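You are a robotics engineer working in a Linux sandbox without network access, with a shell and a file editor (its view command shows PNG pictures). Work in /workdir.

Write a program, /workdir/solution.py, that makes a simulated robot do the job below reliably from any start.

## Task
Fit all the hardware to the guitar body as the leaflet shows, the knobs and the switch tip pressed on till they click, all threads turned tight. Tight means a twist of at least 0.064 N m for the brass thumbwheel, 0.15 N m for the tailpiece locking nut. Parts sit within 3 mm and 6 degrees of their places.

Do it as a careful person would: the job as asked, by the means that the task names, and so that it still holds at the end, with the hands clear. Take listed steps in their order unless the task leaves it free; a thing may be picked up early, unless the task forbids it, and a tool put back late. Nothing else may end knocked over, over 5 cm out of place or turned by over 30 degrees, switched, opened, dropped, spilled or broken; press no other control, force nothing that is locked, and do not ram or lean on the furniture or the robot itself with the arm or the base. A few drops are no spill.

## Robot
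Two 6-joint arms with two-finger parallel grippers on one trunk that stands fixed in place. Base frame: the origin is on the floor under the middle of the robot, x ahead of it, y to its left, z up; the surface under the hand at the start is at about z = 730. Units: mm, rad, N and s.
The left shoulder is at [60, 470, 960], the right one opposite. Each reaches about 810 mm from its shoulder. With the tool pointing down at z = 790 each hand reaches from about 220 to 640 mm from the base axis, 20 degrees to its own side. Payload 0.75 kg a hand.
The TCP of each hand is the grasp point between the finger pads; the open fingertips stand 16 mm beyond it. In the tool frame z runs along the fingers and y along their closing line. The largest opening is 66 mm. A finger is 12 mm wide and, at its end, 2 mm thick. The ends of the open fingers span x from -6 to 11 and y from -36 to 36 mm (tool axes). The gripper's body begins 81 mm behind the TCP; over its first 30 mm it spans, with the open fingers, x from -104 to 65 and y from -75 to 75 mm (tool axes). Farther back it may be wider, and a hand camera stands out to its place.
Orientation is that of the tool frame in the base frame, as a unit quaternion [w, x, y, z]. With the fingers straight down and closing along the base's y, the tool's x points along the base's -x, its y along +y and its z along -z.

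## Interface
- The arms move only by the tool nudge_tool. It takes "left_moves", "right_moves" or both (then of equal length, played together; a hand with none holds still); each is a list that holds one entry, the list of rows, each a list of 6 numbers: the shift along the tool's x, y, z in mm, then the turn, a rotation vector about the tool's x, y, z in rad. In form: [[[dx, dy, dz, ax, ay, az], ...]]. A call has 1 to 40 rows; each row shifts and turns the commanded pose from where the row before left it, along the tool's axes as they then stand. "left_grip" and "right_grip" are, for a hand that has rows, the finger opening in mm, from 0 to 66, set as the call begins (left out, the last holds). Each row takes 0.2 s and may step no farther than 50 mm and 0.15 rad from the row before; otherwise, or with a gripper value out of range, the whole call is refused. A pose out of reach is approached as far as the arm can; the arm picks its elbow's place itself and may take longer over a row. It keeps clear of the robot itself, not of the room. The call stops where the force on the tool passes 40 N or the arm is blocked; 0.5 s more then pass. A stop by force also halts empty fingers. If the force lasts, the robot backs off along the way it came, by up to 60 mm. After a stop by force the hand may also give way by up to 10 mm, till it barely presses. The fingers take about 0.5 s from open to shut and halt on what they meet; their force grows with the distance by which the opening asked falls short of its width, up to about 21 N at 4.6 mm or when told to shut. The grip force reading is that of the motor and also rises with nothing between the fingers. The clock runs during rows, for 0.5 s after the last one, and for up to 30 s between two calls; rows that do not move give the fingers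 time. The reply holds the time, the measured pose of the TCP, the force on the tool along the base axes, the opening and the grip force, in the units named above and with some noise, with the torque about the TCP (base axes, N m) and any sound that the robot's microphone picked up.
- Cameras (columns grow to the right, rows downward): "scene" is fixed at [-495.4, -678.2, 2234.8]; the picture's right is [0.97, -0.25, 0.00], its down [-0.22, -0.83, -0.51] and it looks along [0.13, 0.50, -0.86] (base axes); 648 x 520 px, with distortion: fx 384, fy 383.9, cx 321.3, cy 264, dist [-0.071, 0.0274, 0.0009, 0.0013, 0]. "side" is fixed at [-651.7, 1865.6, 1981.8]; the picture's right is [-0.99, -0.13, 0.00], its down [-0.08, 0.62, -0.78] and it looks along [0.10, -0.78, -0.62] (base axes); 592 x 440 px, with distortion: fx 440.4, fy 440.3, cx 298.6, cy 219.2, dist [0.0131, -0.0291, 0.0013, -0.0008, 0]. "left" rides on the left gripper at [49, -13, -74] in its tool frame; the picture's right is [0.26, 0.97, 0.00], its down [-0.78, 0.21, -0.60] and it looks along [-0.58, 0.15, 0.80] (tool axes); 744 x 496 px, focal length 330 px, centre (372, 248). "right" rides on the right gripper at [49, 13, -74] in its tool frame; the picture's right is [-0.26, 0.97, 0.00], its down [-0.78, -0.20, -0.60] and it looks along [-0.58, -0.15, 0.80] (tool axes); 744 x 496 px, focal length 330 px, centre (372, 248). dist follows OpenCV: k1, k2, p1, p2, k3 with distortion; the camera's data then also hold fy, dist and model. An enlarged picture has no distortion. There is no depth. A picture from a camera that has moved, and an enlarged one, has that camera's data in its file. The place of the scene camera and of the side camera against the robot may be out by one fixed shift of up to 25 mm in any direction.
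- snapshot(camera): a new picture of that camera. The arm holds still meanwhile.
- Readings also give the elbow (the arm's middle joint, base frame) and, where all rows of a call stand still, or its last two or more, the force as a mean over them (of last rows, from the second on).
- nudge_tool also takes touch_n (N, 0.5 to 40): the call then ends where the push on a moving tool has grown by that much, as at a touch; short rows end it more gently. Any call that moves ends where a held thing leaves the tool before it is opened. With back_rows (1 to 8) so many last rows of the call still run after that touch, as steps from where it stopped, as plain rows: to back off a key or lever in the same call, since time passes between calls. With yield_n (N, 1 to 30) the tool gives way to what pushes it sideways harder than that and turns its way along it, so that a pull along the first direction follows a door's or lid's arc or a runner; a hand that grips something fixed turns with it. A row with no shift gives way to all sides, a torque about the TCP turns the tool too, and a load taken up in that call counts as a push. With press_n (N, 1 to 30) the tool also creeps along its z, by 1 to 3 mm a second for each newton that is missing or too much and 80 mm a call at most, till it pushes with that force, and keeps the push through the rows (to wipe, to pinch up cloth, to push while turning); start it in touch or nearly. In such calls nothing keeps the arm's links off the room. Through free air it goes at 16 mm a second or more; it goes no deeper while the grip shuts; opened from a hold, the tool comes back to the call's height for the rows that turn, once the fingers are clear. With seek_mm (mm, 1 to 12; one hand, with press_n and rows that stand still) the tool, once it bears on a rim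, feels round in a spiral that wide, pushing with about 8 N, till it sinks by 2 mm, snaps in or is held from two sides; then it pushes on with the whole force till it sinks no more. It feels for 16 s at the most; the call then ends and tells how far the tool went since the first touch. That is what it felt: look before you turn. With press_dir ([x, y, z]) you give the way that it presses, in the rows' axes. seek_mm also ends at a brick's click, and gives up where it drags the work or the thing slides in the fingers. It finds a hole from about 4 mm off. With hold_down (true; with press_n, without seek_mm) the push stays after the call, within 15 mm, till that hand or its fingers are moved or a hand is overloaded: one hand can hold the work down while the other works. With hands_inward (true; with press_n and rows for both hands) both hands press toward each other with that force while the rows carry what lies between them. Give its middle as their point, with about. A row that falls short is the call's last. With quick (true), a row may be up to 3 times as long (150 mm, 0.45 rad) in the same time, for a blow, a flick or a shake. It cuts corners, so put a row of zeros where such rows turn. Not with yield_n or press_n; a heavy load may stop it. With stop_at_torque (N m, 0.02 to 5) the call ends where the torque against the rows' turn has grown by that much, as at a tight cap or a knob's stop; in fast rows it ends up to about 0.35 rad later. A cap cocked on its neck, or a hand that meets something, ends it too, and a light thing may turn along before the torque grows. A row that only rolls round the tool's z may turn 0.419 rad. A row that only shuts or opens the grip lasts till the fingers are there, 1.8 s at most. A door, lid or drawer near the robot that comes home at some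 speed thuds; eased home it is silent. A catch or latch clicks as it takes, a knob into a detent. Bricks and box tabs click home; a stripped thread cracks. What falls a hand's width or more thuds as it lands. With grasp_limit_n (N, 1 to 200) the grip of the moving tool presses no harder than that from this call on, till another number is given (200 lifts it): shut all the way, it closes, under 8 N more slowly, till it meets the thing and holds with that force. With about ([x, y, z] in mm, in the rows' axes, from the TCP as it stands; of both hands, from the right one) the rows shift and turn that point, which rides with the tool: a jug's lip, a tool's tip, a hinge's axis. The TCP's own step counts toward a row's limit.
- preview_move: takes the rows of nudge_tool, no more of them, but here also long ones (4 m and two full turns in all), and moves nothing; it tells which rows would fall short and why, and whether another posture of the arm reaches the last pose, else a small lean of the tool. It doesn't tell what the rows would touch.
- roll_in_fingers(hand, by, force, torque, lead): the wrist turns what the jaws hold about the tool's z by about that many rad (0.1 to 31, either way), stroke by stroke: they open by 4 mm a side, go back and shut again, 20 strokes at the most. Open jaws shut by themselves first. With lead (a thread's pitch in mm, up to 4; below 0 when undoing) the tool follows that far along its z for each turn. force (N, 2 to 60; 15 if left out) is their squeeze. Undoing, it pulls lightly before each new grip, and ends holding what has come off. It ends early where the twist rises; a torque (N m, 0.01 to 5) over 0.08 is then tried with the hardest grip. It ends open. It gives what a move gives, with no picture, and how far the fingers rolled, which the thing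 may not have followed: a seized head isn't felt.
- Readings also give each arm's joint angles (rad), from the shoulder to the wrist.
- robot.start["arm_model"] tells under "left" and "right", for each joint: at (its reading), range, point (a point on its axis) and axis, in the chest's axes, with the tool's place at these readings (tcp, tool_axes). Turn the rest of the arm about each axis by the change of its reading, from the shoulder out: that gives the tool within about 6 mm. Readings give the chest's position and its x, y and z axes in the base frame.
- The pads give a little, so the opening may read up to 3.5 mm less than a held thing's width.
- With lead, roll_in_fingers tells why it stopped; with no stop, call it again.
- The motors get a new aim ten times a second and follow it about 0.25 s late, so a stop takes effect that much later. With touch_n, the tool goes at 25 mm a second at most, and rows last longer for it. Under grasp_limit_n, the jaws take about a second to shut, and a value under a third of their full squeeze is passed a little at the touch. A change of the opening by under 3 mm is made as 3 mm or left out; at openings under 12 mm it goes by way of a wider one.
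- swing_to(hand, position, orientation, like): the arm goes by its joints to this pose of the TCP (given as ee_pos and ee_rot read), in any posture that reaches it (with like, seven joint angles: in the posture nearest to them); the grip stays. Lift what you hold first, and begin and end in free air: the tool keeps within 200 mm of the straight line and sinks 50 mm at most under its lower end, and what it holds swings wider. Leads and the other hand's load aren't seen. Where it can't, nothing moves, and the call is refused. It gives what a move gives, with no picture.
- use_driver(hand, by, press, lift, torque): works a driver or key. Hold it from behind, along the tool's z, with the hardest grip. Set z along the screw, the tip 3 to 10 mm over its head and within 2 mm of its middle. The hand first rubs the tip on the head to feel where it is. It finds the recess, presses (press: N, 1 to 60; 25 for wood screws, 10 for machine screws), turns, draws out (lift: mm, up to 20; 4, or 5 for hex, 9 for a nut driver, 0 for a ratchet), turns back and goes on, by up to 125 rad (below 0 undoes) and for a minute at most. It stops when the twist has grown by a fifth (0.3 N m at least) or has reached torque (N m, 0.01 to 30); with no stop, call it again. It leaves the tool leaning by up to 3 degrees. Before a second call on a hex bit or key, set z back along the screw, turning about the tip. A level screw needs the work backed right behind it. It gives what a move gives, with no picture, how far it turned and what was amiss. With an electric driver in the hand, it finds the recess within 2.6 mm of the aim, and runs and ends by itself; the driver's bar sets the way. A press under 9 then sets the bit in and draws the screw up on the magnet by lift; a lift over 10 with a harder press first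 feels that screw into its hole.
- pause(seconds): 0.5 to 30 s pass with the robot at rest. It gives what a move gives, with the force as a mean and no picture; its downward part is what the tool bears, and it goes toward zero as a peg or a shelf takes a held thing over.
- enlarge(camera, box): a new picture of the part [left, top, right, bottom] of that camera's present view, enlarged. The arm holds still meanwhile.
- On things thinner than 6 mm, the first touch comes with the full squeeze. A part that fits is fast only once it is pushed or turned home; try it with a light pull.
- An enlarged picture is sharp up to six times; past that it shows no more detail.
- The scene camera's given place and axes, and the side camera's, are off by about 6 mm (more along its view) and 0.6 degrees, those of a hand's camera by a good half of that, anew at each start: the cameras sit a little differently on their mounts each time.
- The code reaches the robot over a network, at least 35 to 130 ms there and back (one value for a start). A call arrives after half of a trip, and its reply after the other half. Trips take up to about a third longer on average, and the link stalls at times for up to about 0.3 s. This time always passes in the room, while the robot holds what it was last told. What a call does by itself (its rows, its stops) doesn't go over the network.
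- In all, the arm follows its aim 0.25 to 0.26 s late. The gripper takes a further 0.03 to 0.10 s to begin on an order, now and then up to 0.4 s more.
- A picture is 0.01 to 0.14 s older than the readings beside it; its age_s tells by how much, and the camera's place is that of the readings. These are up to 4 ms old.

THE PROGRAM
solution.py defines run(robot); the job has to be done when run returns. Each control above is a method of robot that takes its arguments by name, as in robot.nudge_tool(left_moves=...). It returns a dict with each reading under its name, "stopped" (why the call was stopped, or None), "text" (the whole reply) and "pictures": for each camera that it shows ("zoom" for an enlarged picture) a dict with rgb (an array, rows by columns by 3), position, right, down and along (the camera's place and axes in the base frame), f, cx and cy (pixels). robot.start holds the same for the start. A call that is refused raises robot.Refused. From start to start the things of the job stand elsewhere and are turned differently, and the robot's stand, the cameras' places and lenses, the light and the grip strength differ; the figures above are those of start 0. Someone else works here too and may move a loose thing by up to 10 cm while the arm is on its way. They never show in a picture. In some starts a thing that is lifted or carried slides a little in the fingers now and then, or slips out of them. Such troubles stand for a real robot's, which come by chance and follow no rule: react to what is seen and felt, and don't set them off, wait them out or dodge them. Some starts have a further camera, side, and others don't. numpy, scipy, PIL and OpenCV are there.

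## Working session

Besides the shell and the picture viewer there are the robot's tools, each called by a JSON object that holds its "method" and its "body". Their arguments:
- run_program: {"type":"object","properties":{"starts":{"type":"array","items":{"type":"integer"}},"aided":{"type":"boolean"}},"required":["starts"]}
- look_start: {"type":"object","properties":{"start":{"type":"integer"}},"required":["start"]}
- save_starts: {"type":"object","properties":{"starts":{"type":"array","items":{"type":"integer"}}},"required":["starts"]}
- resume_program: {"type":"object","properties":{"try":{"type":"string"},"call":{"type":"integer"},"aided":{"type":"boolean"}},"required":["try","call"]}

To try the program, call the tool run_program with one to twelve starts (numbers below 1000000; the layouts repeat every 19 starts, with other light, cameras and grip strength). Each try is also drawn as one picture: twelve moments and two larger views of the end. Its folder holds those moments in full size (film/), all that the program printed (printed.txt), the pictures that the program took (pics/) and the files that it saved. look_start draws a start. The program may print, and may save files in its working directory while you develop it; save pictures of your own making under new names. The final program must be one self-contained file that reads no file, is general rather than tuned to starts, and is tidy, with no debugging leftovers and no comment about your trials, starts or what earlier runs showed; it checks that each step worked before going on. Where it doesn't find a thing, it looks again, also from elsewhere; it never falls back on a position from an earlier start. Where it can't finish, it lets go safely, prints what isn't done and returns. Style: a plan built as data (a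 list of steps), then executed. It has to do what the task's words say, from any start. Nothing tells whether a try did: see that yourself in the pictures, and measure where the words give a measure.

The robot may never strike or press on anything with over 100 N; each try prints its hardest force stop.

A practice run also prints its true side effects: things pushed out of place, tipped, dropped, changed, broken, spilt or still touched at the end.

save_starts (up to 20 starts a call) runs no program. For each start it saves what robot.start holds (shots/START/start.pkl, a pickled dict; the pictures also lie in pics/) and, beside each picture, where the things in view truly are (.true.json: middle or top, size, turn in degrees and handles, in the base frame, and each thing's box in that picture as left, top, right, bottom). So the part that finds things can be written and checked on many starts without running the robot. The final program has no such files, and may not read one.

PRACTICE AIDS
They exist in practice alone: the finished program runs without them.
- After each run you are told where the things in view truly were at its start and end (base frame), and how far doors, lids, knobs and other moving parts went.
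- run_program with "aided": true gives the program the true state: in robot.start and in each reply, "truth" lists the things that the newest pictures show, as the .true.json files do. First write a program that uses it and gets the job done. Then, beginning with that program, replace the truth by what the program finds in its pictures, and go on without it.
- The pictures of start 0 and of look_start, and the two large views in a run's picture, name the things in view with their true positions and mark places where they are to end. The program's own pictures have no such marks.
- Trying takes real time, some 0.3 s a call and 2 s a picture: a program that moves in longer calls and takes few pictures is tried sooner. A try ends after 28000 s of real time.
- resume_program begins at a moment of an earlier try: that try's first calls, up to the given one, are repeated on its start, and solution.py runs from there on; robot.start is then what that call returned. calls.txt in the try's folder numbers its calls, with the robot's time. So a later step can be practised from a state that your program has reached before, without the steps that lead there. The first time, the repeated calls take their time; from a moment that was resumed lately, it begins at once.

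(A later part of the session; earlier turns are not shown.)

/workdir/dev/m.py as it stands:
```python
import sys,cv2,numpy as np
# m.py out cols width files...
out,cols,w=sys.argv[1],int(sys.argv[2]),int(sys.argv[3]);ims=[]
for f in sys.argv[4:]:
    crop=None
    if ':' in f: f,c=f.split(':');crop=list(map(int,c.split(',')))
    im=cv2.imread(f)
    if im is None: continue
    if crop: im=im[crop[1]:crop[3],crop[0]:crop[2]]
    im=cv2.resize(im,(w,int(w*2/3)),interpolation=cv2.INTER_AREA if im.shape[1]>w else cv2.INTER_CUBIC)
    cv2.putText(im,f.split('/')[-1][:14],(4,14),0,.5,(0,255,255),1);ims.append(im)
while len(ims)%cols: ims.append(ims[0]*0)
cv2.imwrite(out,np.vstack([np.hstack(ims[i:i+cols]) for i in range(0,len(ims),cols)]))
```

{"method": "run_program", "body": {"starts": [3009,3011,3012,3014,3015,3017,3018,3004,3005,3019,3007,3020], "aided": false}}

```text
start 3009: the program ran to its end; ended at 2375 s after 1482 calls; force stops 0; side effects: none; picture: runs/048_start3009/film.png
truly, at the start (base frame, mm): maple pickup shim middle [451.0, -140.0, 743.0], turned 79.0 degrees; nickel pickup middle [460.0, -302.0, 740.0], turned -82.0 degrees; pickup surround middle [550.0, -158.0, 750.0], turned -90.0 degrees; maple pickup shim middle [339.0, -188.0, 743.0], turned 170.0 degrees; nickel pickup middle [440.0, -234.0, 749.0], turned -90.0 degrees; pickup surround middle [550.0, -234.0, 750.0], turned -90.0 degrees; six-saddle bridge middle [532.0, 390.0, 752.0], turned 0.0 degrees; tailpiece bar middle [578.0, 390.0, 754.0], turned 0.0 degrees; brass thumbwheel middle [482.0, 440.0, 749.0], turned 90.0 degrees; tailpiece locking nut middle [440.0, 486.0, 739.0], turned 2.0 degrees; brass thumbwheel middle [482.0, 388.0, 749.0],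 turned 90.0 degrees; tailpiece locking nut middle [430.0, 405.0, 745.0], turned 69.0 degrees; white volume knob middle [371.0, 336.0, 746.0], turned -138.0 degrees; white volume knob middle [285.0, 399.0, 746.0], turned 143.0 degrees; black tone knob middle [270.0, 154.0, 742.0], turned -17.0 degrees; black tone knob middle [317.0, 329.0, 746.0], turned 69.0 degrees
truly, at the end (base frame, mm): maple pickup shim middle [449.0, 99.0, 769.0], turned -90.0 degrees; nickel pickup middle [448.0, 11.0, 783.0], turned 90.0 degrees; pickup surround middle [448.0, 100.0, 785.0], turned 90.0 degrees; maple pickup shim middle [450.0, 11.0, 769.0], turned -90.0 degrees; nickel pickup middle [448.0, 100.0, 783.0], turned -90.0 degrees; pickup surround middle [448.0, 11.0, 785.0], turned -90.0 degrees; six-saddle bridge middle [447.0, 148.0, 795.0], turned -90.0 degrees; tailpiece bar middle [448.0, 202.0, 792.0], turned -90.0 degrees; brass thumbwheel middle [484.0, 148.0, 786.0], turned -76.0 degrees; tailpiece locking nut middle [488.0, 202.0, 802.0], turned 161.0 degrees; brass thumbwheel middle [410.0, 148.0, 786.0], turned 53.0 degrees; white volume knob middle [356.0, 132.0, 791.0], turned 180.0 degrees; white volume knob middle [321.0, 172.0, 791.0], turned 101.0 degrees; black tone knob middle [359.0, 196.0, 791.0], turned -9.0 degrees; black tone knob middle [339.0, 242.0, 791.0], turned 49.0 degrees; switch tip middle [536.0, -33.0, 795.0], turned -107.0 degrees

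start 3011: the program ran to its end; ended at 2705 s after 1778 calls; force stops 0; side effects: none; picture: runs/048_start3011/film.png
truly, at the start (base frame, mm): maple pickup shim middle [413.0, -264.0, 743.0], turned -5.0 degrees; nickel pickup middle [540.0, -258.0, 749.0], turned -90.0 degrees; pickup surround middle [650.0, -258.0, 750.0], turned -90.0 degrees; maple pickup shim middle [409.0, -362.0, 743.0], turned -180.0 degrees; nickel pickup middle [540.0, -334.0, 749.0], turned -90.0 degrees; pickup surround middle [650.0, -334.0, 750.0], turned -90.0 degrees; six-saddle bridge middle [632.0, 290.0, 752.0], turned 0.0 degrees; tailpiece bar middle [678.0, 290.0, 754.0], turned 0.0 degrees; brass thumbwheel middle [582.0, 340.0, 749.0], turned 90.0 degrees; tailpiece locking nut middle [539.0, 361.0, 745.0], turned 130.0 degrees; brass thumbwheel middle [582.0, 288.0, 749.0], turned 90.0 degrees; tailpiece locking nut middle [530.0, 276.0, 745.0], turned 90.0 degrees; white volume knob middle [424.0, 390.0, 737.0], turned 47.0 degrees; white volume knob middle [361.0, 372.0, 737.0], turned -128.0 degrees; black tone knob middle [362.0, 176.0, 737.0], turned 36.0 degrees; black tone knob middle [362.0, 73.0, 737.0], turned 154.0 degrees
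truly, at the end (base frame, mm): maple pickup shim middle [550.0, 1.0, 769.0], turned -90.0 degrees; nickel pickup middle [548.0, 0.0, 783.0], turned -91.0 degrees; pickup surround middle [548.0, 0.0, 785.0], turned -91.0 degrees; maple pickup shim middle [550.0, -88.0, 769.0], turned -90.0 degrees; nickel pickup middle [549.0, -89.0, 783.0], turned -90.0 degrees; pickup surround middle [550.0, -89.0, 785.0], turned -90.0 degrees; six-saddle bridge middle [549.0, 49.0, 795.0], turned 90.0 degrees; tailpiece bar middle [549.0, 102.0, 792.0], turned 90.0 degrees; brass thumbwheel middle [511.0, 49.0, 786.0], turned 24.0 degrees; tailpiece locking nut middle [507.0, 103.0, 802.0], turned 31.0 degrees; white volume knob middle [422.0, 73.0, 791.0], turned 167.0 degrees; black tone knob middle [440.0, 143.0, 791.0], turned 40.0 degrees; black tone knob middle [460.0, 97.0, 791.0], turned 24.0 degrees; switch tip middle [637.0, -133.0, 795.0], turned -136.0 degrees
truly, parts that move: mailer left inner wall turns from 90 (shut) to 0 (open) degrees: -0 at the start, -0 to -0 on the way, -0 at the end; mailer front wall turns from 90 (shut) to 0 (open) degrees: 0 at the start, 0 to 0 on the way, 0 at the end; mailer left outer wall turns from 90 (shut) to 0 (open) degrees: -0 at the start, -0 to -0 on the way, -0 at the end; mailer right outer wall turns from 90 (shut) to 0 (open) degrees: -0 at the start, -0 to -0 on the way, -0 at the end

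start 3012: the program ran to its end; ended at 3289 s after 1891 calls; force stops 0; side effects: none; picture: runs/048_start3012/film.png
truly, at the start (base frame, mm): maple pickup shim middle [339.0, -208.0, 743.0], turned -90.0 degrees; nickel pickup middle [440.0, -208.0, 749.0], turned -90.0 degrees; pickup surround middle [550.0, -208.0, 750.0], turned -90.0 degrees; maple pickup shim middle [307.0, -315.0, 743.0], turned 167.0 degrees; nickel pickup middle [445.0, -354.0, 740.0], turned 110.0 degrees; pickup surround middle [550.0, -284.0, 750.0], turned -90.0 degrees; six-saddle bridge middle [532.0, 340.0, 752.0], turned 0.0 degrees; tailpiece bar middle [578.0, 340.0, 754.0], turned 0.0 degrees; brass thumbwheel middle [482.0, 390.0, 749.0], turned 90.0 degrees; tailpiece locking nut middle [427.0, 429.0, 740.0], turned 158.0 degrees; brass thumbwheel middle [482.0, 338.0, 749.0], turned 90.0 degrees; tailpiece locking nut middle [430.0, 326.0, 745.0], turned 90.0 degrees; white volume knob middle [346.0, 435.0, 737.0], turned -161.0 degrees; white volume knob middle [265.0, 167.0, 737.0], turned -151.0 degrees; black tone knob middle [280.0, 295.0, 746.0], turned 138.0 degrees; black tone knob middle [267.0, 439.0, 737.0], turned -175.0 degrees
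truly, at the end (base frame, mm): maple pickup shim middle [449.0, 50.0, 769.0], turned 90.0 degrees; nickel pickup middle [449.0, 51.0, 783.0], turned -90.0 degrees; pickup surround middle [449.0, 50.0, 785.0], turned 90.0 degrees; maple pickup shim middle [449.0, -40.0, 769.0], turned -90.0 degrees; nickel pickup middle [449.0, -39.0, 783.0], turned -89.0 degrees; pickup surround middle [449.0, -39.0, 785.0], turned -90.0 degrees; six-saddle bridge middle [449.0, 98.0, 795.0], turned 90.0 degrees; tailpiece bar middle [448.0, 152.0, 792.0], turned -90.0 degrees; white volume knob middle [322.0, 122.0, 791.0], turned -84.0 degrees; white volume knob middle [356.0, 82.0, 791.0], turned -157.0 degrees; black tone knob middle [360.0, 146.0, 791.0], turned -179.0 degrees; black tone knob middle [340.0, 192.0, 791.0], turned -168.0 degrees; switch tip middle [536.0, -83.0, 795.0], turned 96.0 degrees; yellow power plug middle [543.0, -499.0, 736.0], turned 92.0 degrees; white power plug middle [582.0, -464.0, 736.0], turned 91.0 degrees; black power plug middle [621.0, -494.0, 736.0], turned 91.0 degrees
shim at (0, 0): the shim isn't at [-110. -258.    4.]
locking nut at (41, 102): the locking nut isn't at [-22. 380.  -3.]
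locking nut at (41, 102): the locking nut isn't at [-23. 380.   1.]

start 3014: the program ran to its end; ended at 2361 s after 1455 calls; force stops 0; side effects: none; picture: runs/048_start3014/film.png
truly, at the start (base frame, mm): maple pickup shim middle [327.0, -267.0, 743.0], turned -127.0 degrees; nickel pickup middle [440.0, -258.0, 749.0], turned -90.0 degrees; pickup surround middle [550.0, -258.0, 750.0], turned -90.0 degrees; maple pickup shim middle [296.0, -384.0, 740.0], turned -69.0 degrees; nickel pickup middle [435.0, -373.0, 748.0], turned -112.0 degrees; pickup surround middle [550.0, -334.0, 750.0], turned -90.0 degrees; six-saddle bridge middle [532.0, 290.0, 752.0], turned 0.0 degrees; tailpiece bar middle [578.0, 290.0, 754.0], turned 0.0 degrees; brass thumbwheel middle [482.0, 340.0, 749.0], turned 90.0 degrees; tailpiece locking nut middle [434.0, 352.0, 745.0], turned 27.0 degrees; brass thumbwheel middle [482.0, 288.0, 749.0], turned 90.0 degrees; tailpiece locking nut middle [432.0, 306.0, 745.0], turned 87.0 degrees; white volume knob middle [402.0, 256.0, 746.0], turned -58.0 degrees; white volume knob middle [269.0, 247.0, 742.0], turned 17.0 degrees; black tone knob middle [282.0, 320.0, 746.0], turned -136.0 degrees; black tone knob middle [334.0, 239.0, 746.0], turned 34.0 degrees
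truly, at the end (base frame, mm): maple pickup shim middle [450.0, 2.0, 769.0], turned 91.0 degrees; nickel pickup middle [449.0, 1.0, 783.0], turned 90.0 degrees; pickup surround middle [450.0, 1.0, 785.0], turned -90.0 degrees; maple pickup shim middle [450.0, -88.0, 769.0], turned 90.0 degrees; nickel pickup middle [450.0, -88.0, 783.0], turned 90.0 degrees; pickup surround middle [450.0, -88.0, 785.0], turned -90.0 degrees; six-saddle bridge middle [449.0, 48.0, 795.0], turned 90.0 degrees; tailpiece bar middle [449.0, 102.0, 792.0], turned -90.0 degrees; brass thumbwheel middle [486.0, 49.0, 786.0], turned -104.0 degrees; tailpiece locking nut middle [490.0, 103.0, 802.0], turned 46.0 degrees; brass thumbwheel middle [412.0, 49.0, 786.0], turned 115.0 degrees; tailpiece locking nut middle [408.0, 103.0, 802.0], turned -154.0 degrees; white volume knob middle [357.0, 33.0, 791.0], turned -82.0 degrees; white volume knob middle [323.0, 73.0, 791.0], turned 73.0 degrees; black tone knob middle [340.0, 143.0, 791.0], turned -145.0 degrees; black tone knob middle [361.0, 97.0, 791.0], turned 62.0 degrees
shim at (0, -90): the shim isn't at [-153. -383.    2.]

start 3015: the program ran to its end; ended at 2393 s after 1501 calls; force stops 0; side effects: none; picture: runs/048_start3015/film.png
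truly, at the start (base frame, mm): maple pickup shim middle [389.0, -158.0, 743.0], turned -90.0 degrees; nickel pickup middle [490.0, -158.0, 749.0], turned -90.0 degrees; pickup surround middle [600.0, -158.0, 750.0], turned -90.0 degrees; maple pickup shim middle [341.0, -241.0, 743.0], turned 149.0 degrees; nickel pickup middle [487.0, -277.0, 747.0], turned 83.0 degrees; pickup surround middle [600.0, -234.0, 750.0], turned -90.0 degrees; six-saddle bridge middle [582.0, 390.0, 752.0], turned 0.0 degrees; tailpiece bar middle [628.0, 390.0, 754.0], turned 0.0 degrees; brass thumbwheel middle [532.0, 440.0, 749.0], turned 90.0 degrees; tailpiece locking nut middle [480.0, 428.0, 745.0], turned 90.0 degrees; brass thumbwheel middle [532.0, 388.0, 749.0], turned 90.0 degrees; tailpiece locking nut middle [480.0, 464.0, 745.0], turned -137.0 degrees; white volume knob middle [376.0, 357.0, 746.0], turned -47.0 degrees; white volume knob middle [311.0, 394.0, 737.0], turned 24.0 degrees; black tone knob middle [312.0, 289.0, 737.0], turned 37.0 degrees; black tone knob middle [371.0, 435.0, 746.0], turned -112.0 degrees
truly, at the end (base frame, mm): maple pickup shim middle [499.0, 99.0, 769.0], turned -90.0 degrees; nickel pickup middle [499.0, 99.0, 783.0], turned 90.0 degrees; pickup surround middle [500.0, 99.0, 785.0], turned 90.0 degrees; maple pickup shim middle [499.0, 10.0, 769.0], turned -91.0 degrees; nickel pickup middle [499.0, 11.0, 783.0], turned -90.0 degrees; pickup surround middle [500.0, 11.0, 785.0], turned -90.0 degrees; six-saddle bridge middle [498.0, 148.0, 795.0], turned 90.0 degrees; tailpiece bar middle [498.0, 202.0, 792.0], turned -91.0 degrees; white volume knob middle [406.0, 132.0, 791.0], turned -45.0 degrees; white volume knob middle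 [372.0, 172.0, 791.0], turned 42.0 degrees; black tone knob middle [410.0, 196.0, 791.0], turned 54.0 degrees; black tone knob middle [390.0, 242.0, 791.0], turned 161.0 degrees; switch tip middle [586.0, -34.0, 795.0], turned -84.0 degrees; yellow power plug middle [593.0, -449.0, 736.0], turned 92.0 degrees; sunburst guitar body middle [498.0, 100.0, 771.0], turned -90.0 degrees; white power plug middle [632.0, -414.0, 736.0], turned 91.0 degrees

start 3017: the program ran to its end; ended at 2449 s after 1568 calls; force stops 0; side effects: none; picture: runs/048_start3017/film.png
truly, at the start (base frame, mm): maple pickup shim middle [353.0, -241.0, 743.0], turned 75.0 degrees; nickel pickup middle [440.0, -258.0, 749.0], turned -90.0 degrees; pickup surround middle [550.0, -258.0, 750.0], turned -90.0 degrees; maple pickup shim middle [347.0, -378.0, 742.0], turned -158.0 degrees; nickel pickup middle [440.0, -334.0, 749.0], turned -90.0 degrees; pickup surround middle [550.0, -334.0, 750.0], turned -90.0 degrees; six-saddle bridge middle [532.0, 290.0, 752.0], turned 0.0 degrees; tailpiece bar middle [578.0, 290.0, 754.0], turned 0.0 degrees; brass thumbwheel middle [482.0, 340.0, 749.0], turned 90.0 degrees; tailpiece locking nut middle [430.0, 328.0, 745.0], turned 90.0 degrees; brass thumbwheel middle [482.0, 288.0, 749.0], turned 90.0 degrees; tailpiece locking nut middle [430.0, 276.0, 745.0], turned 90.0 degrees; white volume knob middle [344.0, 315.0, 746.0], turned 155.0 degrees; white volume knob middle [393.0, 390.0, 737.0], turned 74.0 degrees; black tone knob middle [400.0, 230.0, 746.0], turned 33.0 degrees; black tone knob middle [338.0, 390.0, 737.0], turned 170.0 degrees
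truly, at the end (base frame, mm): maple pickup shim middle [450.0, 1.0, 769.0], turned -90.0 degrees; nickel pickup middle [449.0, 2.0, 783.0], turned 91.0 degrees; pickup surround middle [449.0, 3.0, 785.0], turned -90.0 degrees; maple pickup shim middle [450.0, -89.0, 769.0], turned 91.0 degrees; nickel pickup middle [449.0, -88.0, 783.0], turned -90.0 degrees; pickup surround middle [450.0, -89.0, 785.0], turned -90.0 degrees; six-saddle bridge middle [448.0, 49.0, 795.0], turned 91.0 degrees; tailpiece bar middle [448.0, 103.0, 792.0], turned -90.0 degrees; brass thumbwheel middle [411.0, 49.0, 786.0], turned -176.0 degrees; tailpiece locking nut middle [407.0, 103.0, 802.0], turned -61.0 degrees; white volume knob middle [356.0, 33.0, 791.0], turned 126.0 degrees; white volume knob middle [322.0, 73.0, 791.0], turned 150.0 degrees; black tone knob middle [360.0, 97.0, 791.0], turned 124.0 degrees; black tone knob middle [340.0, 143.0, 791.0], turned -122.0 degrees; switch tip middle [537.0, -132.0, 795.0], turned -99.0 degrees; yellow power plug middle [543.0, -549.0, 736.0], turned 92.0 degrees
black knob at (-108, 142): the knob isn't at [-111.  390.   -2.]

start 3018: the program ran to its end; ended at 2323 s after 1078 calls; force stops 0; side effects: none; picture: runs/048_start3018/film.png
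truly, at the start (base frame, mm): maple pickup shim middle [353.0, -198.0, 743.0], turned -172.0 degrees; nickel pickup middle [490.0, -208.0, 749.0], turned -90.0 degrees; pickup surround middle [600.0, -208.0, 750.0], turned -90.0 degrees; maple pickup shim middle [362.0, -285.0, 743.0], turned -107.0 degrees; nickel pickup middle [490.0, -284.0, 749.0], turned -90.0 degrees; pickup surround middle [600.0, -284.0, 750.0], turned -90.0 degrees; six-saddle bridge middle [582.0, 340.0, 752.0], turned 0.0 degrees; tailpiece bar middle [628.0, 340.0, 754.0], turned 0.0 degrees; brass thumbwheel middle [532.0, 390.0, 749.0], turned 90.0 degrees; tailpiece locking nut middle [480.0, 378.0, 745.0], turned 90.0 degrees; brass thumbwheel middle [532.0, 338.0, 749.0], turned 90.0 degrees; tailpiece locking nut middle [499.0, 324.0, 745.0], turned 96.0 degrees; white volume knob middle [436.0, 435.0, 737.0], turned 20.0 degrees; white volume knob middle [322.0, 303.0, 742.0], turned -167.0 degrees; black tone knob middle [335.0, 389.0, 746.0], turned -11.0 degrees; black tone knob middle [429.0, 310.0, 746.0], turned -51.0 degrees
truly, at the end (base frame, mm): maple pickup shim middle [500.0, 49.0, 769.0], turned -90.0 degrees; nickel pickup middle [500.0, 50.0, 783.0], turned 90.0 degrees; pickup surround middle [617.0, -214.0, 748.0], turned -96.0 degrees; maple pickup shim middle [500.0, -40.0, 769.0], turned 90.0 degrees; nickel pickup middle [579.0, -202.0, 758.0], turned 108.0 degrees; pickup surround middle [600.0, -284.0, 750.0], turned -90.0 degrees; six-saddle bridge middle [499.0, 98.0, 795.0], turned 90.0 degrees; tailpiece bar middle [628.0, 340.0, 754.0], turned 0.0 degrees; white volume knob middle [436.0, 435.0, 737.0], turned 20.0 degrees; white volume knob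 middle [321.0, 303.0, 742.0], turned -167.0 degrees; black tone knob middle [335.0, 389.0, 746.0], turned -11.0 degrees; black tone knob middle [429.0, 310.0, 746.0], turned -51.0 degrees; yellow power plug middle [593.0, -499.0, 736.0], turned 92.0 degrees; white power plug middle [632.0, -464.0, 736.0], turned 91.0 degrees
pickup at (0, 0): the pickup isn't at [  -9. -258.   10.]
pickup at (0, -90): the right arm was stopped: stopped in row 23 (right hand): the held thing left the tool; the commanded pose is now the measured one
pickup at (0, -90): no pickup is to be found
pickup at (0, -90): no pickup is to be found
not done: pickup at (0, -90)
not done: surround at (0, 0)
not done: surround at (0, -90)
not done: tailpiece at (0, 102)
not done: locking nut at (-41, 102)
not done: locking nut at (41, 102)
not done: white knob at (-92, 32)
not done: white knob at (-126, 72)
not done: black knob at (-88, 96)
not done: black knob at (-108, 142)
not done: switch tip at (88, -134)

start 3004: the program ran to its end; ended at 2431 s after 1557 calls; force stops 0; side effects: none; picture: runs/048_start3004/film.png
truly, at the start (base frame, mm): maple pickup shim middle [389.0, -258.0, 743.0], turned -90.0 degrees; nickel pickup middle [490.0, -258.0, 749.0], turned -90.0 degrees; pickup surround middle [600.0, -258.0, 750.0], turned -90.0 degrees; maple pickup shim middle [321.0, -371.0, 740.0], turned 0.0 degrees; nickel pickup middle [508.0, -362.0, 749.0], turned -147.0 degrees; pickup surround middle [600.0, -334.0, 750.0], turned -90.0 degrees; six-saddle bridge middle [582.0, 290.0, 752.0], turned 0.0 degrees; tailpiece bar middle [628.0, 290.0, 754.0], turned 0.0 degrees; brass thumbwheel middle [532.0, 340.0, 749.0], turned 90.0 degrees; tailpiece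 locking nut middle [480.0, 328.0, 745.0], turned 90.0 degrees; brass thumbwheel middle [532.0, 288.0, 749.0], turned 90.0 degrees; tailpiece locking nut middle [480.0, 276.0, 745.0], turned 90.0 degrees; white volume knob middle [418.0, 381.0, 742.0], turned 102.0 degrees; white volume knob middle [437.0, 330.0, 746.0], turned -62.0 degrees; black tone knob middle [373.0, 250.0, 746.0], turned -141.0 degrees; black tone knob middle [425.0, 230.0, 746.0], turned -85.0 degrees
truly, at the end (base frame, mm): maple pickup shim middle [499.0, 2.0, 769.0], turned -90.0 degrees; nickel pickup middle [499.0, 1.0, 783.0], turned -90.0 degrees; pickup surround middle [500.0, 2.0, 785.0], turned -90.0 degrees; maple pickup shim middle [499.0, -89.0, 769.0], turned 90.0 degrees; nickel pickup middle [500.0, -89.0, 783.0], turned -90.0 degrees; pickup surround middle [500.0, -88.0, 785.0], turned -90.0 degrees; six-saddle bridge middle [499.0, 48.0, 795.0], turned 90.0 degrees; tailpiece bar middle [499.0, 102.0, 792.0], turned 90.0 degrees; brass thumbwheel middle [535.0, 49.0, 786.0], turned 96.0 degrees; tailpiece locking nut middle [539.0, 103.0, 802.0], turned 169.0 degrees; brass thumbwheel middle [461.0, 48.0, 786.0], turned -137.0 degrees; tailpiece locking nut middle [457.0, 102.0, 802.0], turned 166.0 degrees; white volume knob middle [372.0, 72.0, 791.0], turned -170.0 degrees; white volume knob middle [406.0, 32.0, 791.0], turned 120.0 degrees; black tone knob middle [390.0, 142.0, 791.0], turned -147.0 degrees; black tone knob middle [410.0, 96.0, 791.0], turned 10.0 degrees
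locking nut at (41, 102): the fingers don't get down

start 3005: the program ran to its end; ended at 2666 s after 1726 calls; force stops 0; side effects: none; picture: runs/048_start3005/film.png
truly, at the start (base frame, mm): maple pickup shim middle [419.0, -261.0, 743.0], turned 122.0 degrees; nickel pickup middle [540.0, -258.0, 749.0], turned -90.0 degrees; pickup surround middle [650.0, -258.0, 750.0], turned -90.0 degrees; maple pickup shim middle [428.0, -351.0, 743.0], turned -32.0 degrees; nickel pickup middle [540.0, -334.0, 749.0], turned -90.0 degrees; pickup surround middle [650.0, -334.0, 750.0], turned -90.0 degrees; six-saddle bridge middle [632.0, 290.0, 752.0], turned 0.0 degrees; tailpiece bar middle [678.0, 290.0, 754.0], turned 0.0 degrees; brass thumbwheel middle [582.0, 340.0, 749.0], turned 90.0 degrees; tailpiece locking nut middle [530.0, 328.0, 745.0], turned 90.0 degrees; brass thumbwheel middle [582.0, 288.0, 749.0], turned 90.0 degrees; tailpiece locking nut middle [530.0, 276.0, 745.0], turned 90.0 degrees; white volume knob middle [369.0, 193.0, 742.0], turned -102.0 degrees; white volume knob middle [420.0, 255.0, 746.0], turned -18.0 degrees; black tone knob middle [472.0, 234.0, 746.0], turned 132.0 degrees; black tone knob middle [487.0, 388.0, 737.0], turned 178.0 degrees
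truly, at the end (base frame, mm): maple pickup shim middle [549.0, 3.0, 769.0], turned -90.0 degrees; nickel pickup middle [548.0, 3.0, 783.0], turned -91.0 degrees; pickup surround middle [548.0, 2.0, 785.0], turned -91.0 degrees; maple pickup shim middle [548.0, -86.0, 769.0], turned 91.0 degrees; nickel pickup middle [549.0, -86.0, 783.0], turned -90.0 degrees; pickup surround middle [549.0, -86.0, 785.0], turned -90.0 degrees; six-saddle bridge middle [548.0, 50.0, 795.0], turned 90.0 degrees; tailpiece bar middle [547.0, 105.0, 792.0], turned 89.0 degrees; white volume knob middle [455.0, 34.0, 791.0], turned -14.0 degrees; white volume knob middle [421.0, 74.0, 791.0], turned -44.0 degrees; black tone knob middle [459.0, 98.0, 791.0], turned -8.0 degrees; black tone knob middle [438.0, 144.0, 791.0], turned 73.0 degrees; switch tip middle [636.0, -131.0, 795.0], turned -59.0 degrees
truly, parts that move: mailer left front ear turns from 90 (shut) to 0 (open) degrees: -0 at the start, -0 to -0 on the way, -0 at the end; mailer front wall turns from 90 (shut) to 0 (open) degrees: 0 at the start, 0 to 0 on the way, 0 at the end; mailer right front ear turns from 90 (shut) to 0 (open) degrees: -0 at the start, -0 to -0 on the way, -0 at the end

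start 3019: the program ran to its end; ended at 3193 s after 1957 calls; force stops 0; side effects: none; picture: runs/048_start3019/film.png
truly, at the start (base frame, mm): maple pickup shim middle [439.0, -158.0, 743.0], turned -90.0 degrees; nickel pickup middle [540.0, -158.0, 749.0], turned -90.0 degrees; pickup surround middle [650.0, -158.0, 750.0], turned -90.0 degrees; maple pickup shim middle [392.0, -286.0, 740.0], turned -52.0 degrees; nickel pickup middle [562.0, -304.0, 740.0], turned 66.0 degrees; pickup surround middle [650.0, -234.0, 750.0], turned -90.0 degrees; six-saddle bridge middle [632.0, 390.0, 752.0], turned 0.0 degrees; tailpiece bar middle [678.0, 390.0, 754.0], turned 0.0 degrees; brass thumbwheel middle [582.0, 440.0, 749.0], turned 90.0 degrees; tailpiece locking nut middle [530.0, 428.0, 745.0], turned 90.0 degrees; brass thumbwheel middle [582.0, 388.0, 749.0], turned 90.0 degrees; tailpiece locking nut middle [546.0, 367.0, 745.0], turned 175.0 degrees; white volume knob middle [476.0, 365.0, 746.0], turned -14.0 degrees; white volume knob middle [365.0, 330.0, 737.0], turned -77.0 degrees; black tone knob middle [423.0, 351.0, 746.0], turned 156.0 degrees; black tone knob middle [370.0, 422.0, 742.0], turned 176.0 degrees
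truly, at the end (base frame, mm): maple pickup shim middle [549.0, 100.0, 769.0], turned 90.0 degrees; nickel pickup middle [548.0, 100.0, 783.0], turned 90.0 degrees; pickup surround middle [549.0, 100.0, 785.0], turned 90.0 degrees; maple pickup shim middle [549.0, 11.0, 769.0], turned 90.0 degrees; nickel pickup middle [547.0, 11.0, 783.0], turned 90.0 degrees; pickup surround middle [547.0, 12.0, 785.0], turned -90.0 degrees; six-saddle bridge middle [548.0, 148.0, 795.0], turned 90.0 degrees; tailpiece bar middle [548.0, 202.0, 792.0], turned 89.0 degrees; white volume knob middle [421.0, 172.0, 791.0], turned 21.0 degrees; white volume knob middle [455.0, 132.0, 791.0], turned -84.0 degrees; black tone knob middle [459.0, 196.0, 791.0], turned -156.0 degrees; black tone knob middle [439.0, 242.0, 791.0], turned -159.0 degrees; switch tip middle [636.0, -33.0, 795.0], turned 113.0 degrees; yellow power plug middle [643.0, -449.0, 736.0], turned 92.0 degrees; sunburst guitar body middle [547.0, 100.0, 771.0], turned -90.0 degrees
truly, parts that move: mailer left inner wall turns from 90 (shut) to 0 (open) degrees: -0 at the start, -0 to -0 on the way, -0 at the end; mailer front wall turns from 90 (shut) to 0 (open) degrees: 0 at the start, 0 to 0 on the way, 0 at the end; mailer left front ear turns from 90 (shut) to 0 (open) degrees: -0 at the start, -0 to -0 on the way, -0 at the end; mailer left outer wall turns from 90 (shut) to 0 (open) degrees: -0 at the start, -0 to -0 on the way, -0 at the end; mailer right inner wall turns from 90 (shut) to 0 (open) degrees: -0 at the start, -0 to -0 on the way, -0 at the end; mailer right front ear turns from 90 (shut) to 0 (open) degrees: -0 at the start, -0 to -0 on the way, -0 at the end
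pickup at (0, 0): the pickup isn't at [  -9. -258.   10.]
switch tip at (88, -134): the switch tip at (88, -134) isn't to be seen there
switch tip at (88, -134): the switch tip at (88, -134) isn't to be seen there
switch tip at (88, -134): the switch tip at (88, -134) doesn't click home

start 3007: the program ran to its end; ended at 3113 s after 1948 calls; force stops 0; side effects: none; picture: runs/048_start3007/film.png
truly, at the start (base frame, mm): maple pickup shim middle [389.0, -308.0, 743.0], turned -90.0 degrees; nickel pickup middle [490.0, -308.0, 749.0], turned -90.0 degrees; pickup surround middle [600.0, -308.0, 750.0], turned -90.0 degrees; maple pickup shim middle [339.0, -414.0, 743.0], turned 78.0 degrees; nickel pickup middle [628.0, -453.0, 740.0], turned -93.0 degrees; pickup surround middle [600.0, -384.0, 750.0], turned -90.0 degrees; six-saddle bridge middle [582.0, 240.0, 752.0], turned 0.0 degrees; tailpiece bar middle [628.0, 240.0, 754.0], turned 0.0 degrees; brass thumbwheel middle [532.0, 290.0, 749.0], turned 90.0 degrees; tailpiece locking nut middle [484.0, 335.0, 739.0], turned -1.0 degrees; brass thumbwheel middle [532.0, 238.0, 749.0], turned 90.0 degrees; tailpiece locking nut middle [480.0, 226.0, 745.0], turned 90.0 degrees; white volume knob middle [331.0, 310.0, 746.0], turned -176.0 degrees; white volume knob middle [403.0, 286.0, 746.0], turned 119.0 degrees; black tone knob middle [414.0, 336.0, 737.0], turned -79.0 degrees; black tone knob middle [334.0, 218.0, 746.0], turned 56.0 degrees
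truly, at the end (base frame, mm): maple pickup shim middle [499.0, -47.0, 769.0], turned 90.0 degrees; nickel pickup middle [499.0, -47.0, 783.0], turned 90.0 degrees; pickup surround middle [499.0, -46.0, 785.0], turned -90.0 degrees; maple pickup shim middle [500.0, -137.0, 769.0], turned -90.0 degrees; nickel pickup middle [499.0, -138.0, 783.0], turned -90.0 degrees; pickup surround middle [500.0, -137.0, 785.0], turned -90.0 degrees; six-saddle bridge middle [498.0, 0.0, 795.0], turned 90.0 degrees; tailpiece bar middle [497.0, 54.0, 792.0], turned 90.0 degrees; brass thumbwheel middle [534.0, 1.0, 786.0], turned 38.0 degrees; tailpiece locking nut middle [538.0, 55.0, 802.0], turned 90.0 degrees; brass thumbwheel middle [460.0, 0.0, 786.0], turned -55.0 degrees; white volume knob middle [371.0, 24.0, 791.0], turned -144.0 degrees; white volume knob middle [406.0, -16.0, 791.0], turned 56.0 degrees; black tone knob middle [389.0, 94.0, 791.0], turned 6.0 degrees; black tone knob middle [409.0, 48.0, 791.0], turned 39.0 degrees; switch tip middle [587.0, -181.0, 795.0], turned 22.0 degrees
truly, parts that move: mailer left front ear turns from 90 (shut) to 0 (open) degrees: -0 at the start, -0 to -0 on the way, -0 at the end; mailer front wall turns from 90 (shut) to 0 (open) degrees: 0 at the start, 0 to 0 on the way, 0 at the end
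locking nut at (41, 102): the locking nut at (41, 102) isn't to be seen there
locking nut at (41, 102): it turns no farther, but the twist could not be felt

start 3020: the program ran to its end; ended at 2569 s after 1579 calls; force stops 0; side effects: none; picture: runs/048_start3020/film.png
truly, at the start (base frame, mm): maple pickup shim middle [294.0, -214.0, 743.0], turned -114.0 degrees; nickel pickup middle [440.0, -208.0, 749.0], turned -90.0 degrees; pickup surround middle [550.0, -208.0, 750.0], turned -90.0 degrees; maple pickup shim middle [301.0, -336.0, 740.0], turned 157.0 degrees; nickel pickup middle [441.0, -341.0, 745.0], turned 100.0 degrees; pickup surround middle [550.0, -284.0, 750.0], turned -90.0 degrees; six-saddle bridge middle [532.0, 340.0, 752.0], turned 0.0 degrees; tailpiece bar middle [578.0, 340.0, 754.0], turned 0.0 degrees; brass thumbwheel middle [482.0, 390.0, 749.0], turned 90.0 degrees; tailpiece locking nut middle [430.0, 378.0, 745.0], turned 90.0 degrees; brass thumbwheel middle [482.0, 338.0, 749.0], turned 90.0 degrees; tailpiece locking nut middle [471.0, 439.0, 739.0], turned -176.0 degrees; white volume knob middle [271.0, 437.0, 737.0], turned -75.0 degrees; white volume knob middle [264.0, 220.0, 737.0], turned -79.0 degrees; black tone knob middle [262.0, 355.0, 737.0], turned 167.0 degrees; black tone knob middle [402.0, 438.0, 737.0], turned -69.0 degrees
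truly, at the end (base frame, mm): maple pickup shim middle [448.0, 50.0, 769.0], turned 90.0 degrees; nickel pickup middle [449.0, 52.0, 783.0], turned -90.0 degrees; pickup surround middle [449.0, 52.0, 785.0], turned -90.0 degrees; maple pickup shim middle [449.0, -38.0, 769.0], turned -89.0 degrees; nickel pickup middle [447.0, -39.0, 783.0], turned -90.0 degrees; pickup surround middle [447.0, -38.0, 785.0], turned -90.0 degrees; six-saddle bridge middle [448.0, 99.0, 795.0], turned 90.0 degrees; tailpiece bar middle [448.0, 152.0, 792.0], turned -90.0 degrees; white volume knob middle [322.0, 122.0, 791.0], turned -38.0 degrees; white volume knob middle [356.0, 83.0, 791.0], turned -79.0 degrees; black tone knob middle [359.0, 147.0, 791.0], turned 176.0 degrees; black tone knob middle [339.0, 193.0, 791.0], turned -145.0 degrees; switch tip middle [536.0, -83.0, 795.0], turned 100.0 degrees; yellow power plug middle [543.0, -499.0, 736.0], turned 92.0 degrees; white power plug middle [582.0, -464.0, 736.0], turned 91.0 degrees; black power plug middle [621.0, -494.0, 736.0], turned 91.0 degrees
switch tip at (88, -134): the left arm can't reach there
switch tip at (88, -134): the switch tip at (88, -134) sits askew
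switch tip at (88, -134): the switch tip isn't at [  94. -137.   66.]
```

```bash
cd /workdir; ls runs/048_start3018/pics | grep png | sort -n | tail -32 | tr '\n' ' '; echo; ls runs/048_start3007/pics | grep png | sort -n | awk -F_ '$1>1100' | tr '\n' ' '; echo; awk '/STEP locking nut at \(41/{f=1} /STEP white/{f=0} f' runs/042_start1050/detail.txt | grep -v "look\|reach\|bring\|hold" | cut -c1-130 | tail -48
```

```text
1041_left.png 1044_left.png 1047_left.png 1050_left.png 1053_left.png 1056_left.png 1059_left.png 1062_left.png 1066_left.png 1069_left.png 1072_left.png 1075_left.png 1078_left.png 1081_left.png 1084_left.png 1087_left.png 1090_left.png 1094_left.png 1097_left.png 1100_left.png 1103_left.png 1106_left.png 1112_right.png 1115_right.png 1118_right.png 1121_right.png 1124_right.png 1127_right.png 1130_right.png 1134_right.png 1137_right.png 1140_right.png 
1118_left.png 1137_left.png 1157_left.png 1169_left.png 1179_left.png 1190_left.png 1198_left.png 1207_left.png 1220_left.png 1229_left.png 1241_left.png 1249_left.png 1259_left.png 1270_left.png 1280_left.png 1292_left.png 1296_left.png 1298_left.png 1299_zoom.png 1307_zoom.png 1312_left.png 1313_zoom.png 1320_zoom.png 1322_left.png 1323_zoom.png 1327_zoom.png 1332_zoom.png 1341_left.png 1345_left.png 1346_zoom.png 1349_left.png 1350_zoom.png 1353_left.png 1354_zoom.png 1357_left.png 1361_left.png 1364_left.png 1369_left.png 1370_zoom.png 1375_left.png 1376_zoom.png 1383_zoom.png 1387_left.png 1389_left.png 1390_zoom.png 1401_left.png 1402_zoom.png 1409_zoom.png 1413_left.png 1415_left.png 1416_zoom.png 1420_zoom.png 1430_left.png 1482_left.png 1535_left.png 1576_left.png 1588_left.png 1597_left.png 1607_left.png 1619_left.png 1630_left.png 1640_left.png 1651_left.png 1662_left.png 1672_left.png 1681_left.png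 1692_left.png 1701_left.png 1714_left.png 1723_left.png 1734_left.png 1743_left.png 1757_left.png 1767_left.png 1778_left.png 1782_left.png 1784_left.png 1785_zoom.png 1792_zoom.png 1797_left.png 1798_zoom.png 1802_zoom.png 1807_zoom.png 1809_zoom.png 1811_zoom.png 1813_zoom.png 1815_zoom.png 1817_zoom.png 1819_zoom.png 1825_left.png 1826_zoom.png 1831_left.png 1833_left.png 1834_zoom.png 1841_zoom.png 1846_left.png 1847_zoom.png 1851_zoom.png 1855_zoom.png 1861_left.png 1862_zoom.png 1865_left.png 1867_left.png 1868_zoom.png 1875_zoom.png 1879_left.png 1881_left.png 1882_zoom.png 1886_zoom.png 1890_zoom.png 1892_zoom.png 1894_zoom.png 1900_left.png 1901_zoom.png 1905_left.png 1907_left.png 1908_zoom.png 1915_zoom.png 1920_left.png 1921_zoom.png 1925_zoom.png 1929_zoom.png 1931_zoom.png 1938_left.png 1939_zoom.png 1943_left.png 1945_left.png 1946_zoom.png 1953_zoom.png 1957_left.png 1959_left.png 1960_zoom.png 1973_right.png 1974_zoom.png 1983_zoom.png 1988_right.png 1989_zoom.png 1992_zoom.png 1994_zoom.png 1996_zoom.png 1998_zoom.png 2000_zoom.png 2002_zoom.png 2004_zoom.png 2006_zoom.png 2008_zoom.png 2014_right.png 2015_zoom.png 
[1350 2089s]    stroke 15 z 63.0 pad [0.0, -0.5, -0.5] tw -0.01 yaw 128
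[1355 2101s]    stroke 15 z 62.7 pad [-0.1, 0.1, -0.8] tw -0.00 yaw 12
[1360 2112s]    stroke 15 z 62.4 pad [-0.1, -0.7, 0.6] tw -0.04 yaw -101
[1365 2123s]    stroke 15 z 62.1 pad [-0.2, -0.1, 0.3] tw -0.04 yaw 156
[1372 2136s]    stroke 15 z 61.8 pad [0.1, -0.4, 0.4] tw 0.00 yaw 41
[1378 2148s]    stroke 15 z 61.6 pad [-0.4, -0.6, 0.5] tw -0.05 yaw -73
[1388 2163s]    stroke 6 z 61.4 pad [-0.3, 0.1, 0.1] tw -0.09 yaw -118
[1391 2167s]    gauge 61.4 -> 61.4 [0.2, -0.1, 61.4] sup 0.85 p 189 T[40.0, 105.0, 61.0] t0
[1395 2174s]    stroke 15 z 61.1 pad [0.4, 0.8, -0.2] tw -0.05 yaw 129
[1401 2186s]    stroke 15 z 60.8 pad [0.2, -0.1, -0.4] tw -0.03 yaw 15
[1407 2199s]    stroke 15 z 60.5 pad [0.3, -0.5, -0.1] tw -0.03 yaw -97
[1413 2212s]    stroke 15 z 60.2 pad [0.2, 0.5, 0.9] tw 0.04 yaw 156
[1420 2225s]    stroke 15 z 60.0 pad [0.3, 0.2, 0.6] tw -0.03 yaw 41
[1428 2239s]    stroke 15 z 59.7 pad [0.2, 0.9, -1.1] tw -0.05 yaw -74
[1434 2249s]    stroke 6 z 59.6 pad [0.1, -0.1, -0.4] tw -0.11 yaw -119
[1437 2253s]    gauge 59.6 -> 59.3 [0.1, 0.1, 59.3] sup 0.82 p 190 T[40.0, 105.0, 59.0] t0
[1443 2263s]    stroke 15 z 59.0 pad [0.1, 0.6, 1.1] tw -0.03 yaw 129
[1453 2279s]    stroke 15 z 58.7 pad [0.2, 1.2, -1.2] tw -0.05 yaw 16
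[1458 2290s]    stroke 15 z 58.4 pad [0.4, 0.5, 0.5] tw -0.07 yaw -97
[1465 2304s]    stroke 15 z 58.1 pad [0.1, 0.8, -0.0] tw -0.07 yaw 156
[1474 2319s]    stroke 15 z 57.8 pad [0.2, 0.6, -0.3] tw -0.01 yaw 41
[1481 2332s]    stroke 15 z 57.6 pad [0.2, 1.0, -0.3] tw 0.05 yaw -72
[1484 2338s]    gauge 57.6 -> 57.5 [0.1, 0.0, 57.5] sup 0.83 p 191 T[40.0, 104.0, 57.0] t0
[1497 2352s]    wring [0, -8, 0, 1, 8, 4] pad [0.3, -0.9, 0.7] yaw -127
[1506 2365s]    wring [14, 2] pad [-2.8, 0.4, 0.1] yaw -130
[1516 2377s]    wring [18, 1] pad [-2.6, 0.4, -1.2] yaw -131
[1524 2387s]    wring [20, 11] pad [-2.0, 0.5, -0.6] yaw -132
[1534 2398s]    wring [10, 3] pad [-1.6, 0.1, -0.7] yaw -132
[1543 2409s]    wring [13, 7] pad [-2.1, 0.1, -0.6] yaw -133
[1556 2425s]    wring [9, 2, 7, 9, 1] pad [-1.4, 1.5, 1.2] yaw -134
[1566 2438s]    wring [11, 10] pad [-3.1, 0.6, 0.9] yaw -134
[1577 2451s]    wring [11, 0] pad [-1.8, 0.4, -0.4] yaw -134
[1595 2473s]    wring [8, 7, 5, 6, -1, 19] pad [-0.3, -1.2, 1.3] yaw -135
[1603 2485s]    wring [11, 1] pad [-1.4, 0.0, -0.4] yaw -135
[1612 2495s]    wring [12, 6] pad [-2.9, 0.6, 0.8] yaw -135
[1625 2511s]    wring [5, 5, 6, 3, 3, 6] pad [-0.6, 0.1, -0.7] yaw -135
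[1635 2524s]    wring [13, 6] pad [-1.6, 0.2, -0.8] yaw -136
[1651 2543s]    wring [7, 6, -1, 4, 0, 11] pad [-0.3, -0.7, -0.5] yaw -136
[1669 2565s]    wring [5, 5, 3, 3, 2, 12] pad [-0.5, -1.5, 1.1] yaw -136
[1682 2582s]    wring [9, 4, -2, 10, -9] pad [-0.6, 0.1, -1.6] yaw -139
[1697 2602s]    wring [3, 5, -6, 5, -3, 14] pad [-0.3, -0.2, -0.0] yaw -139
[1706 2614s]    wring [0, 14, 0] pad [-1.4, 0.4, -0.7] yaw -139
[1718 2628s]    wring [0, 9, -6] pad [-1.3, 0.5, -0.7] yaw -139
[1728 2641s]    wring [-2, 11, -7] pad [-0.7, 0.2, -0.5] yaw -140
[1740 2656s]    wring [-4, 5, -2, 9, -3, 1] pad [-0.6, -0.0, 0.1] yaw -140
[1753 2673s]    wring [3, 8, -5, 8, -12, 11] pad [-0.3, -2.0, 0.1] yaw -140
[1756 2676s]    gauge 56.9 -> 57.2 [-0.2, -0.1, 57.2] sup 0.78 p 214 T[39.0, 106.0, 57.0] t0
[1756 2676s]    screwed False yaw -140
```

View /workdir/runs/048_start3018/film.png

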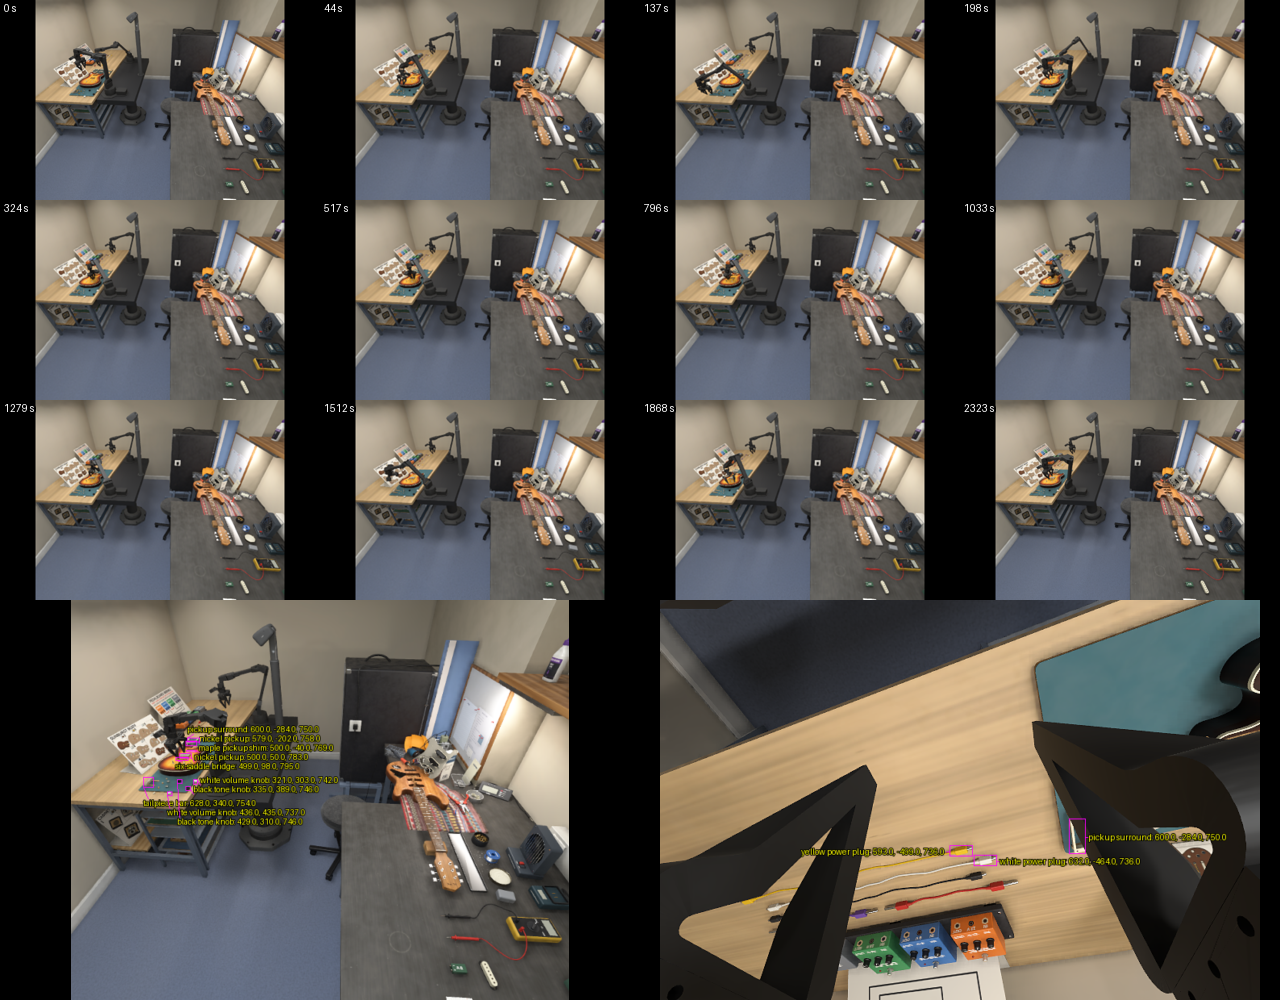

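```bash
cd /workdir; P=runs/048_start3018/pics; ls $P | grep png | sort -n | awk -F_ '$1>840 && $1<990' | tr '\n' ' '; Q=runs/048_start3007/pics; L=$(ls $P | grep right.png | sort -n | awk -F_ '$1>1110' | head -4 | sed "s|^|$P/|"); python3 dev/m.py /tmp/a.png 4 480 $L $Q/1341_left.png $Q/1346_zoom.png $Q/1430_left.png $Q/1576_left.png $Q/1681_left.png $Q/1782_left.png $(for s in 3004 3014; do ls runs/048_start$s/pics/*zoom.png | sort -t/ -k4 -n | tail -1; done)
```

```text
841_left.png 844_left.png 847_left.png 850_left.png 854_left.png 857_left.png 860_left.png 864_left.png 867_left.png 870_left.png 873_left.png 878_right.png 881_right.png 884_right.png 887_right.png 890_right.png 894_right.png 897_right.png 900_right.png 903_right.png 906_right.png 909_right.png 912_right.png 915_right.png 918_right.png 922_right.png 926_right.png 929_right.png 934_left.png 937_left.png 940_left.png 943_left.png 946_left.png 949_left.png 952_left.png 955_left.png 958_left.png 962_left.png 966_left.png 969_left.png 972_left.png 976_left.png 979_left.png 982_left.png 985_left.png 988_left.png 
```

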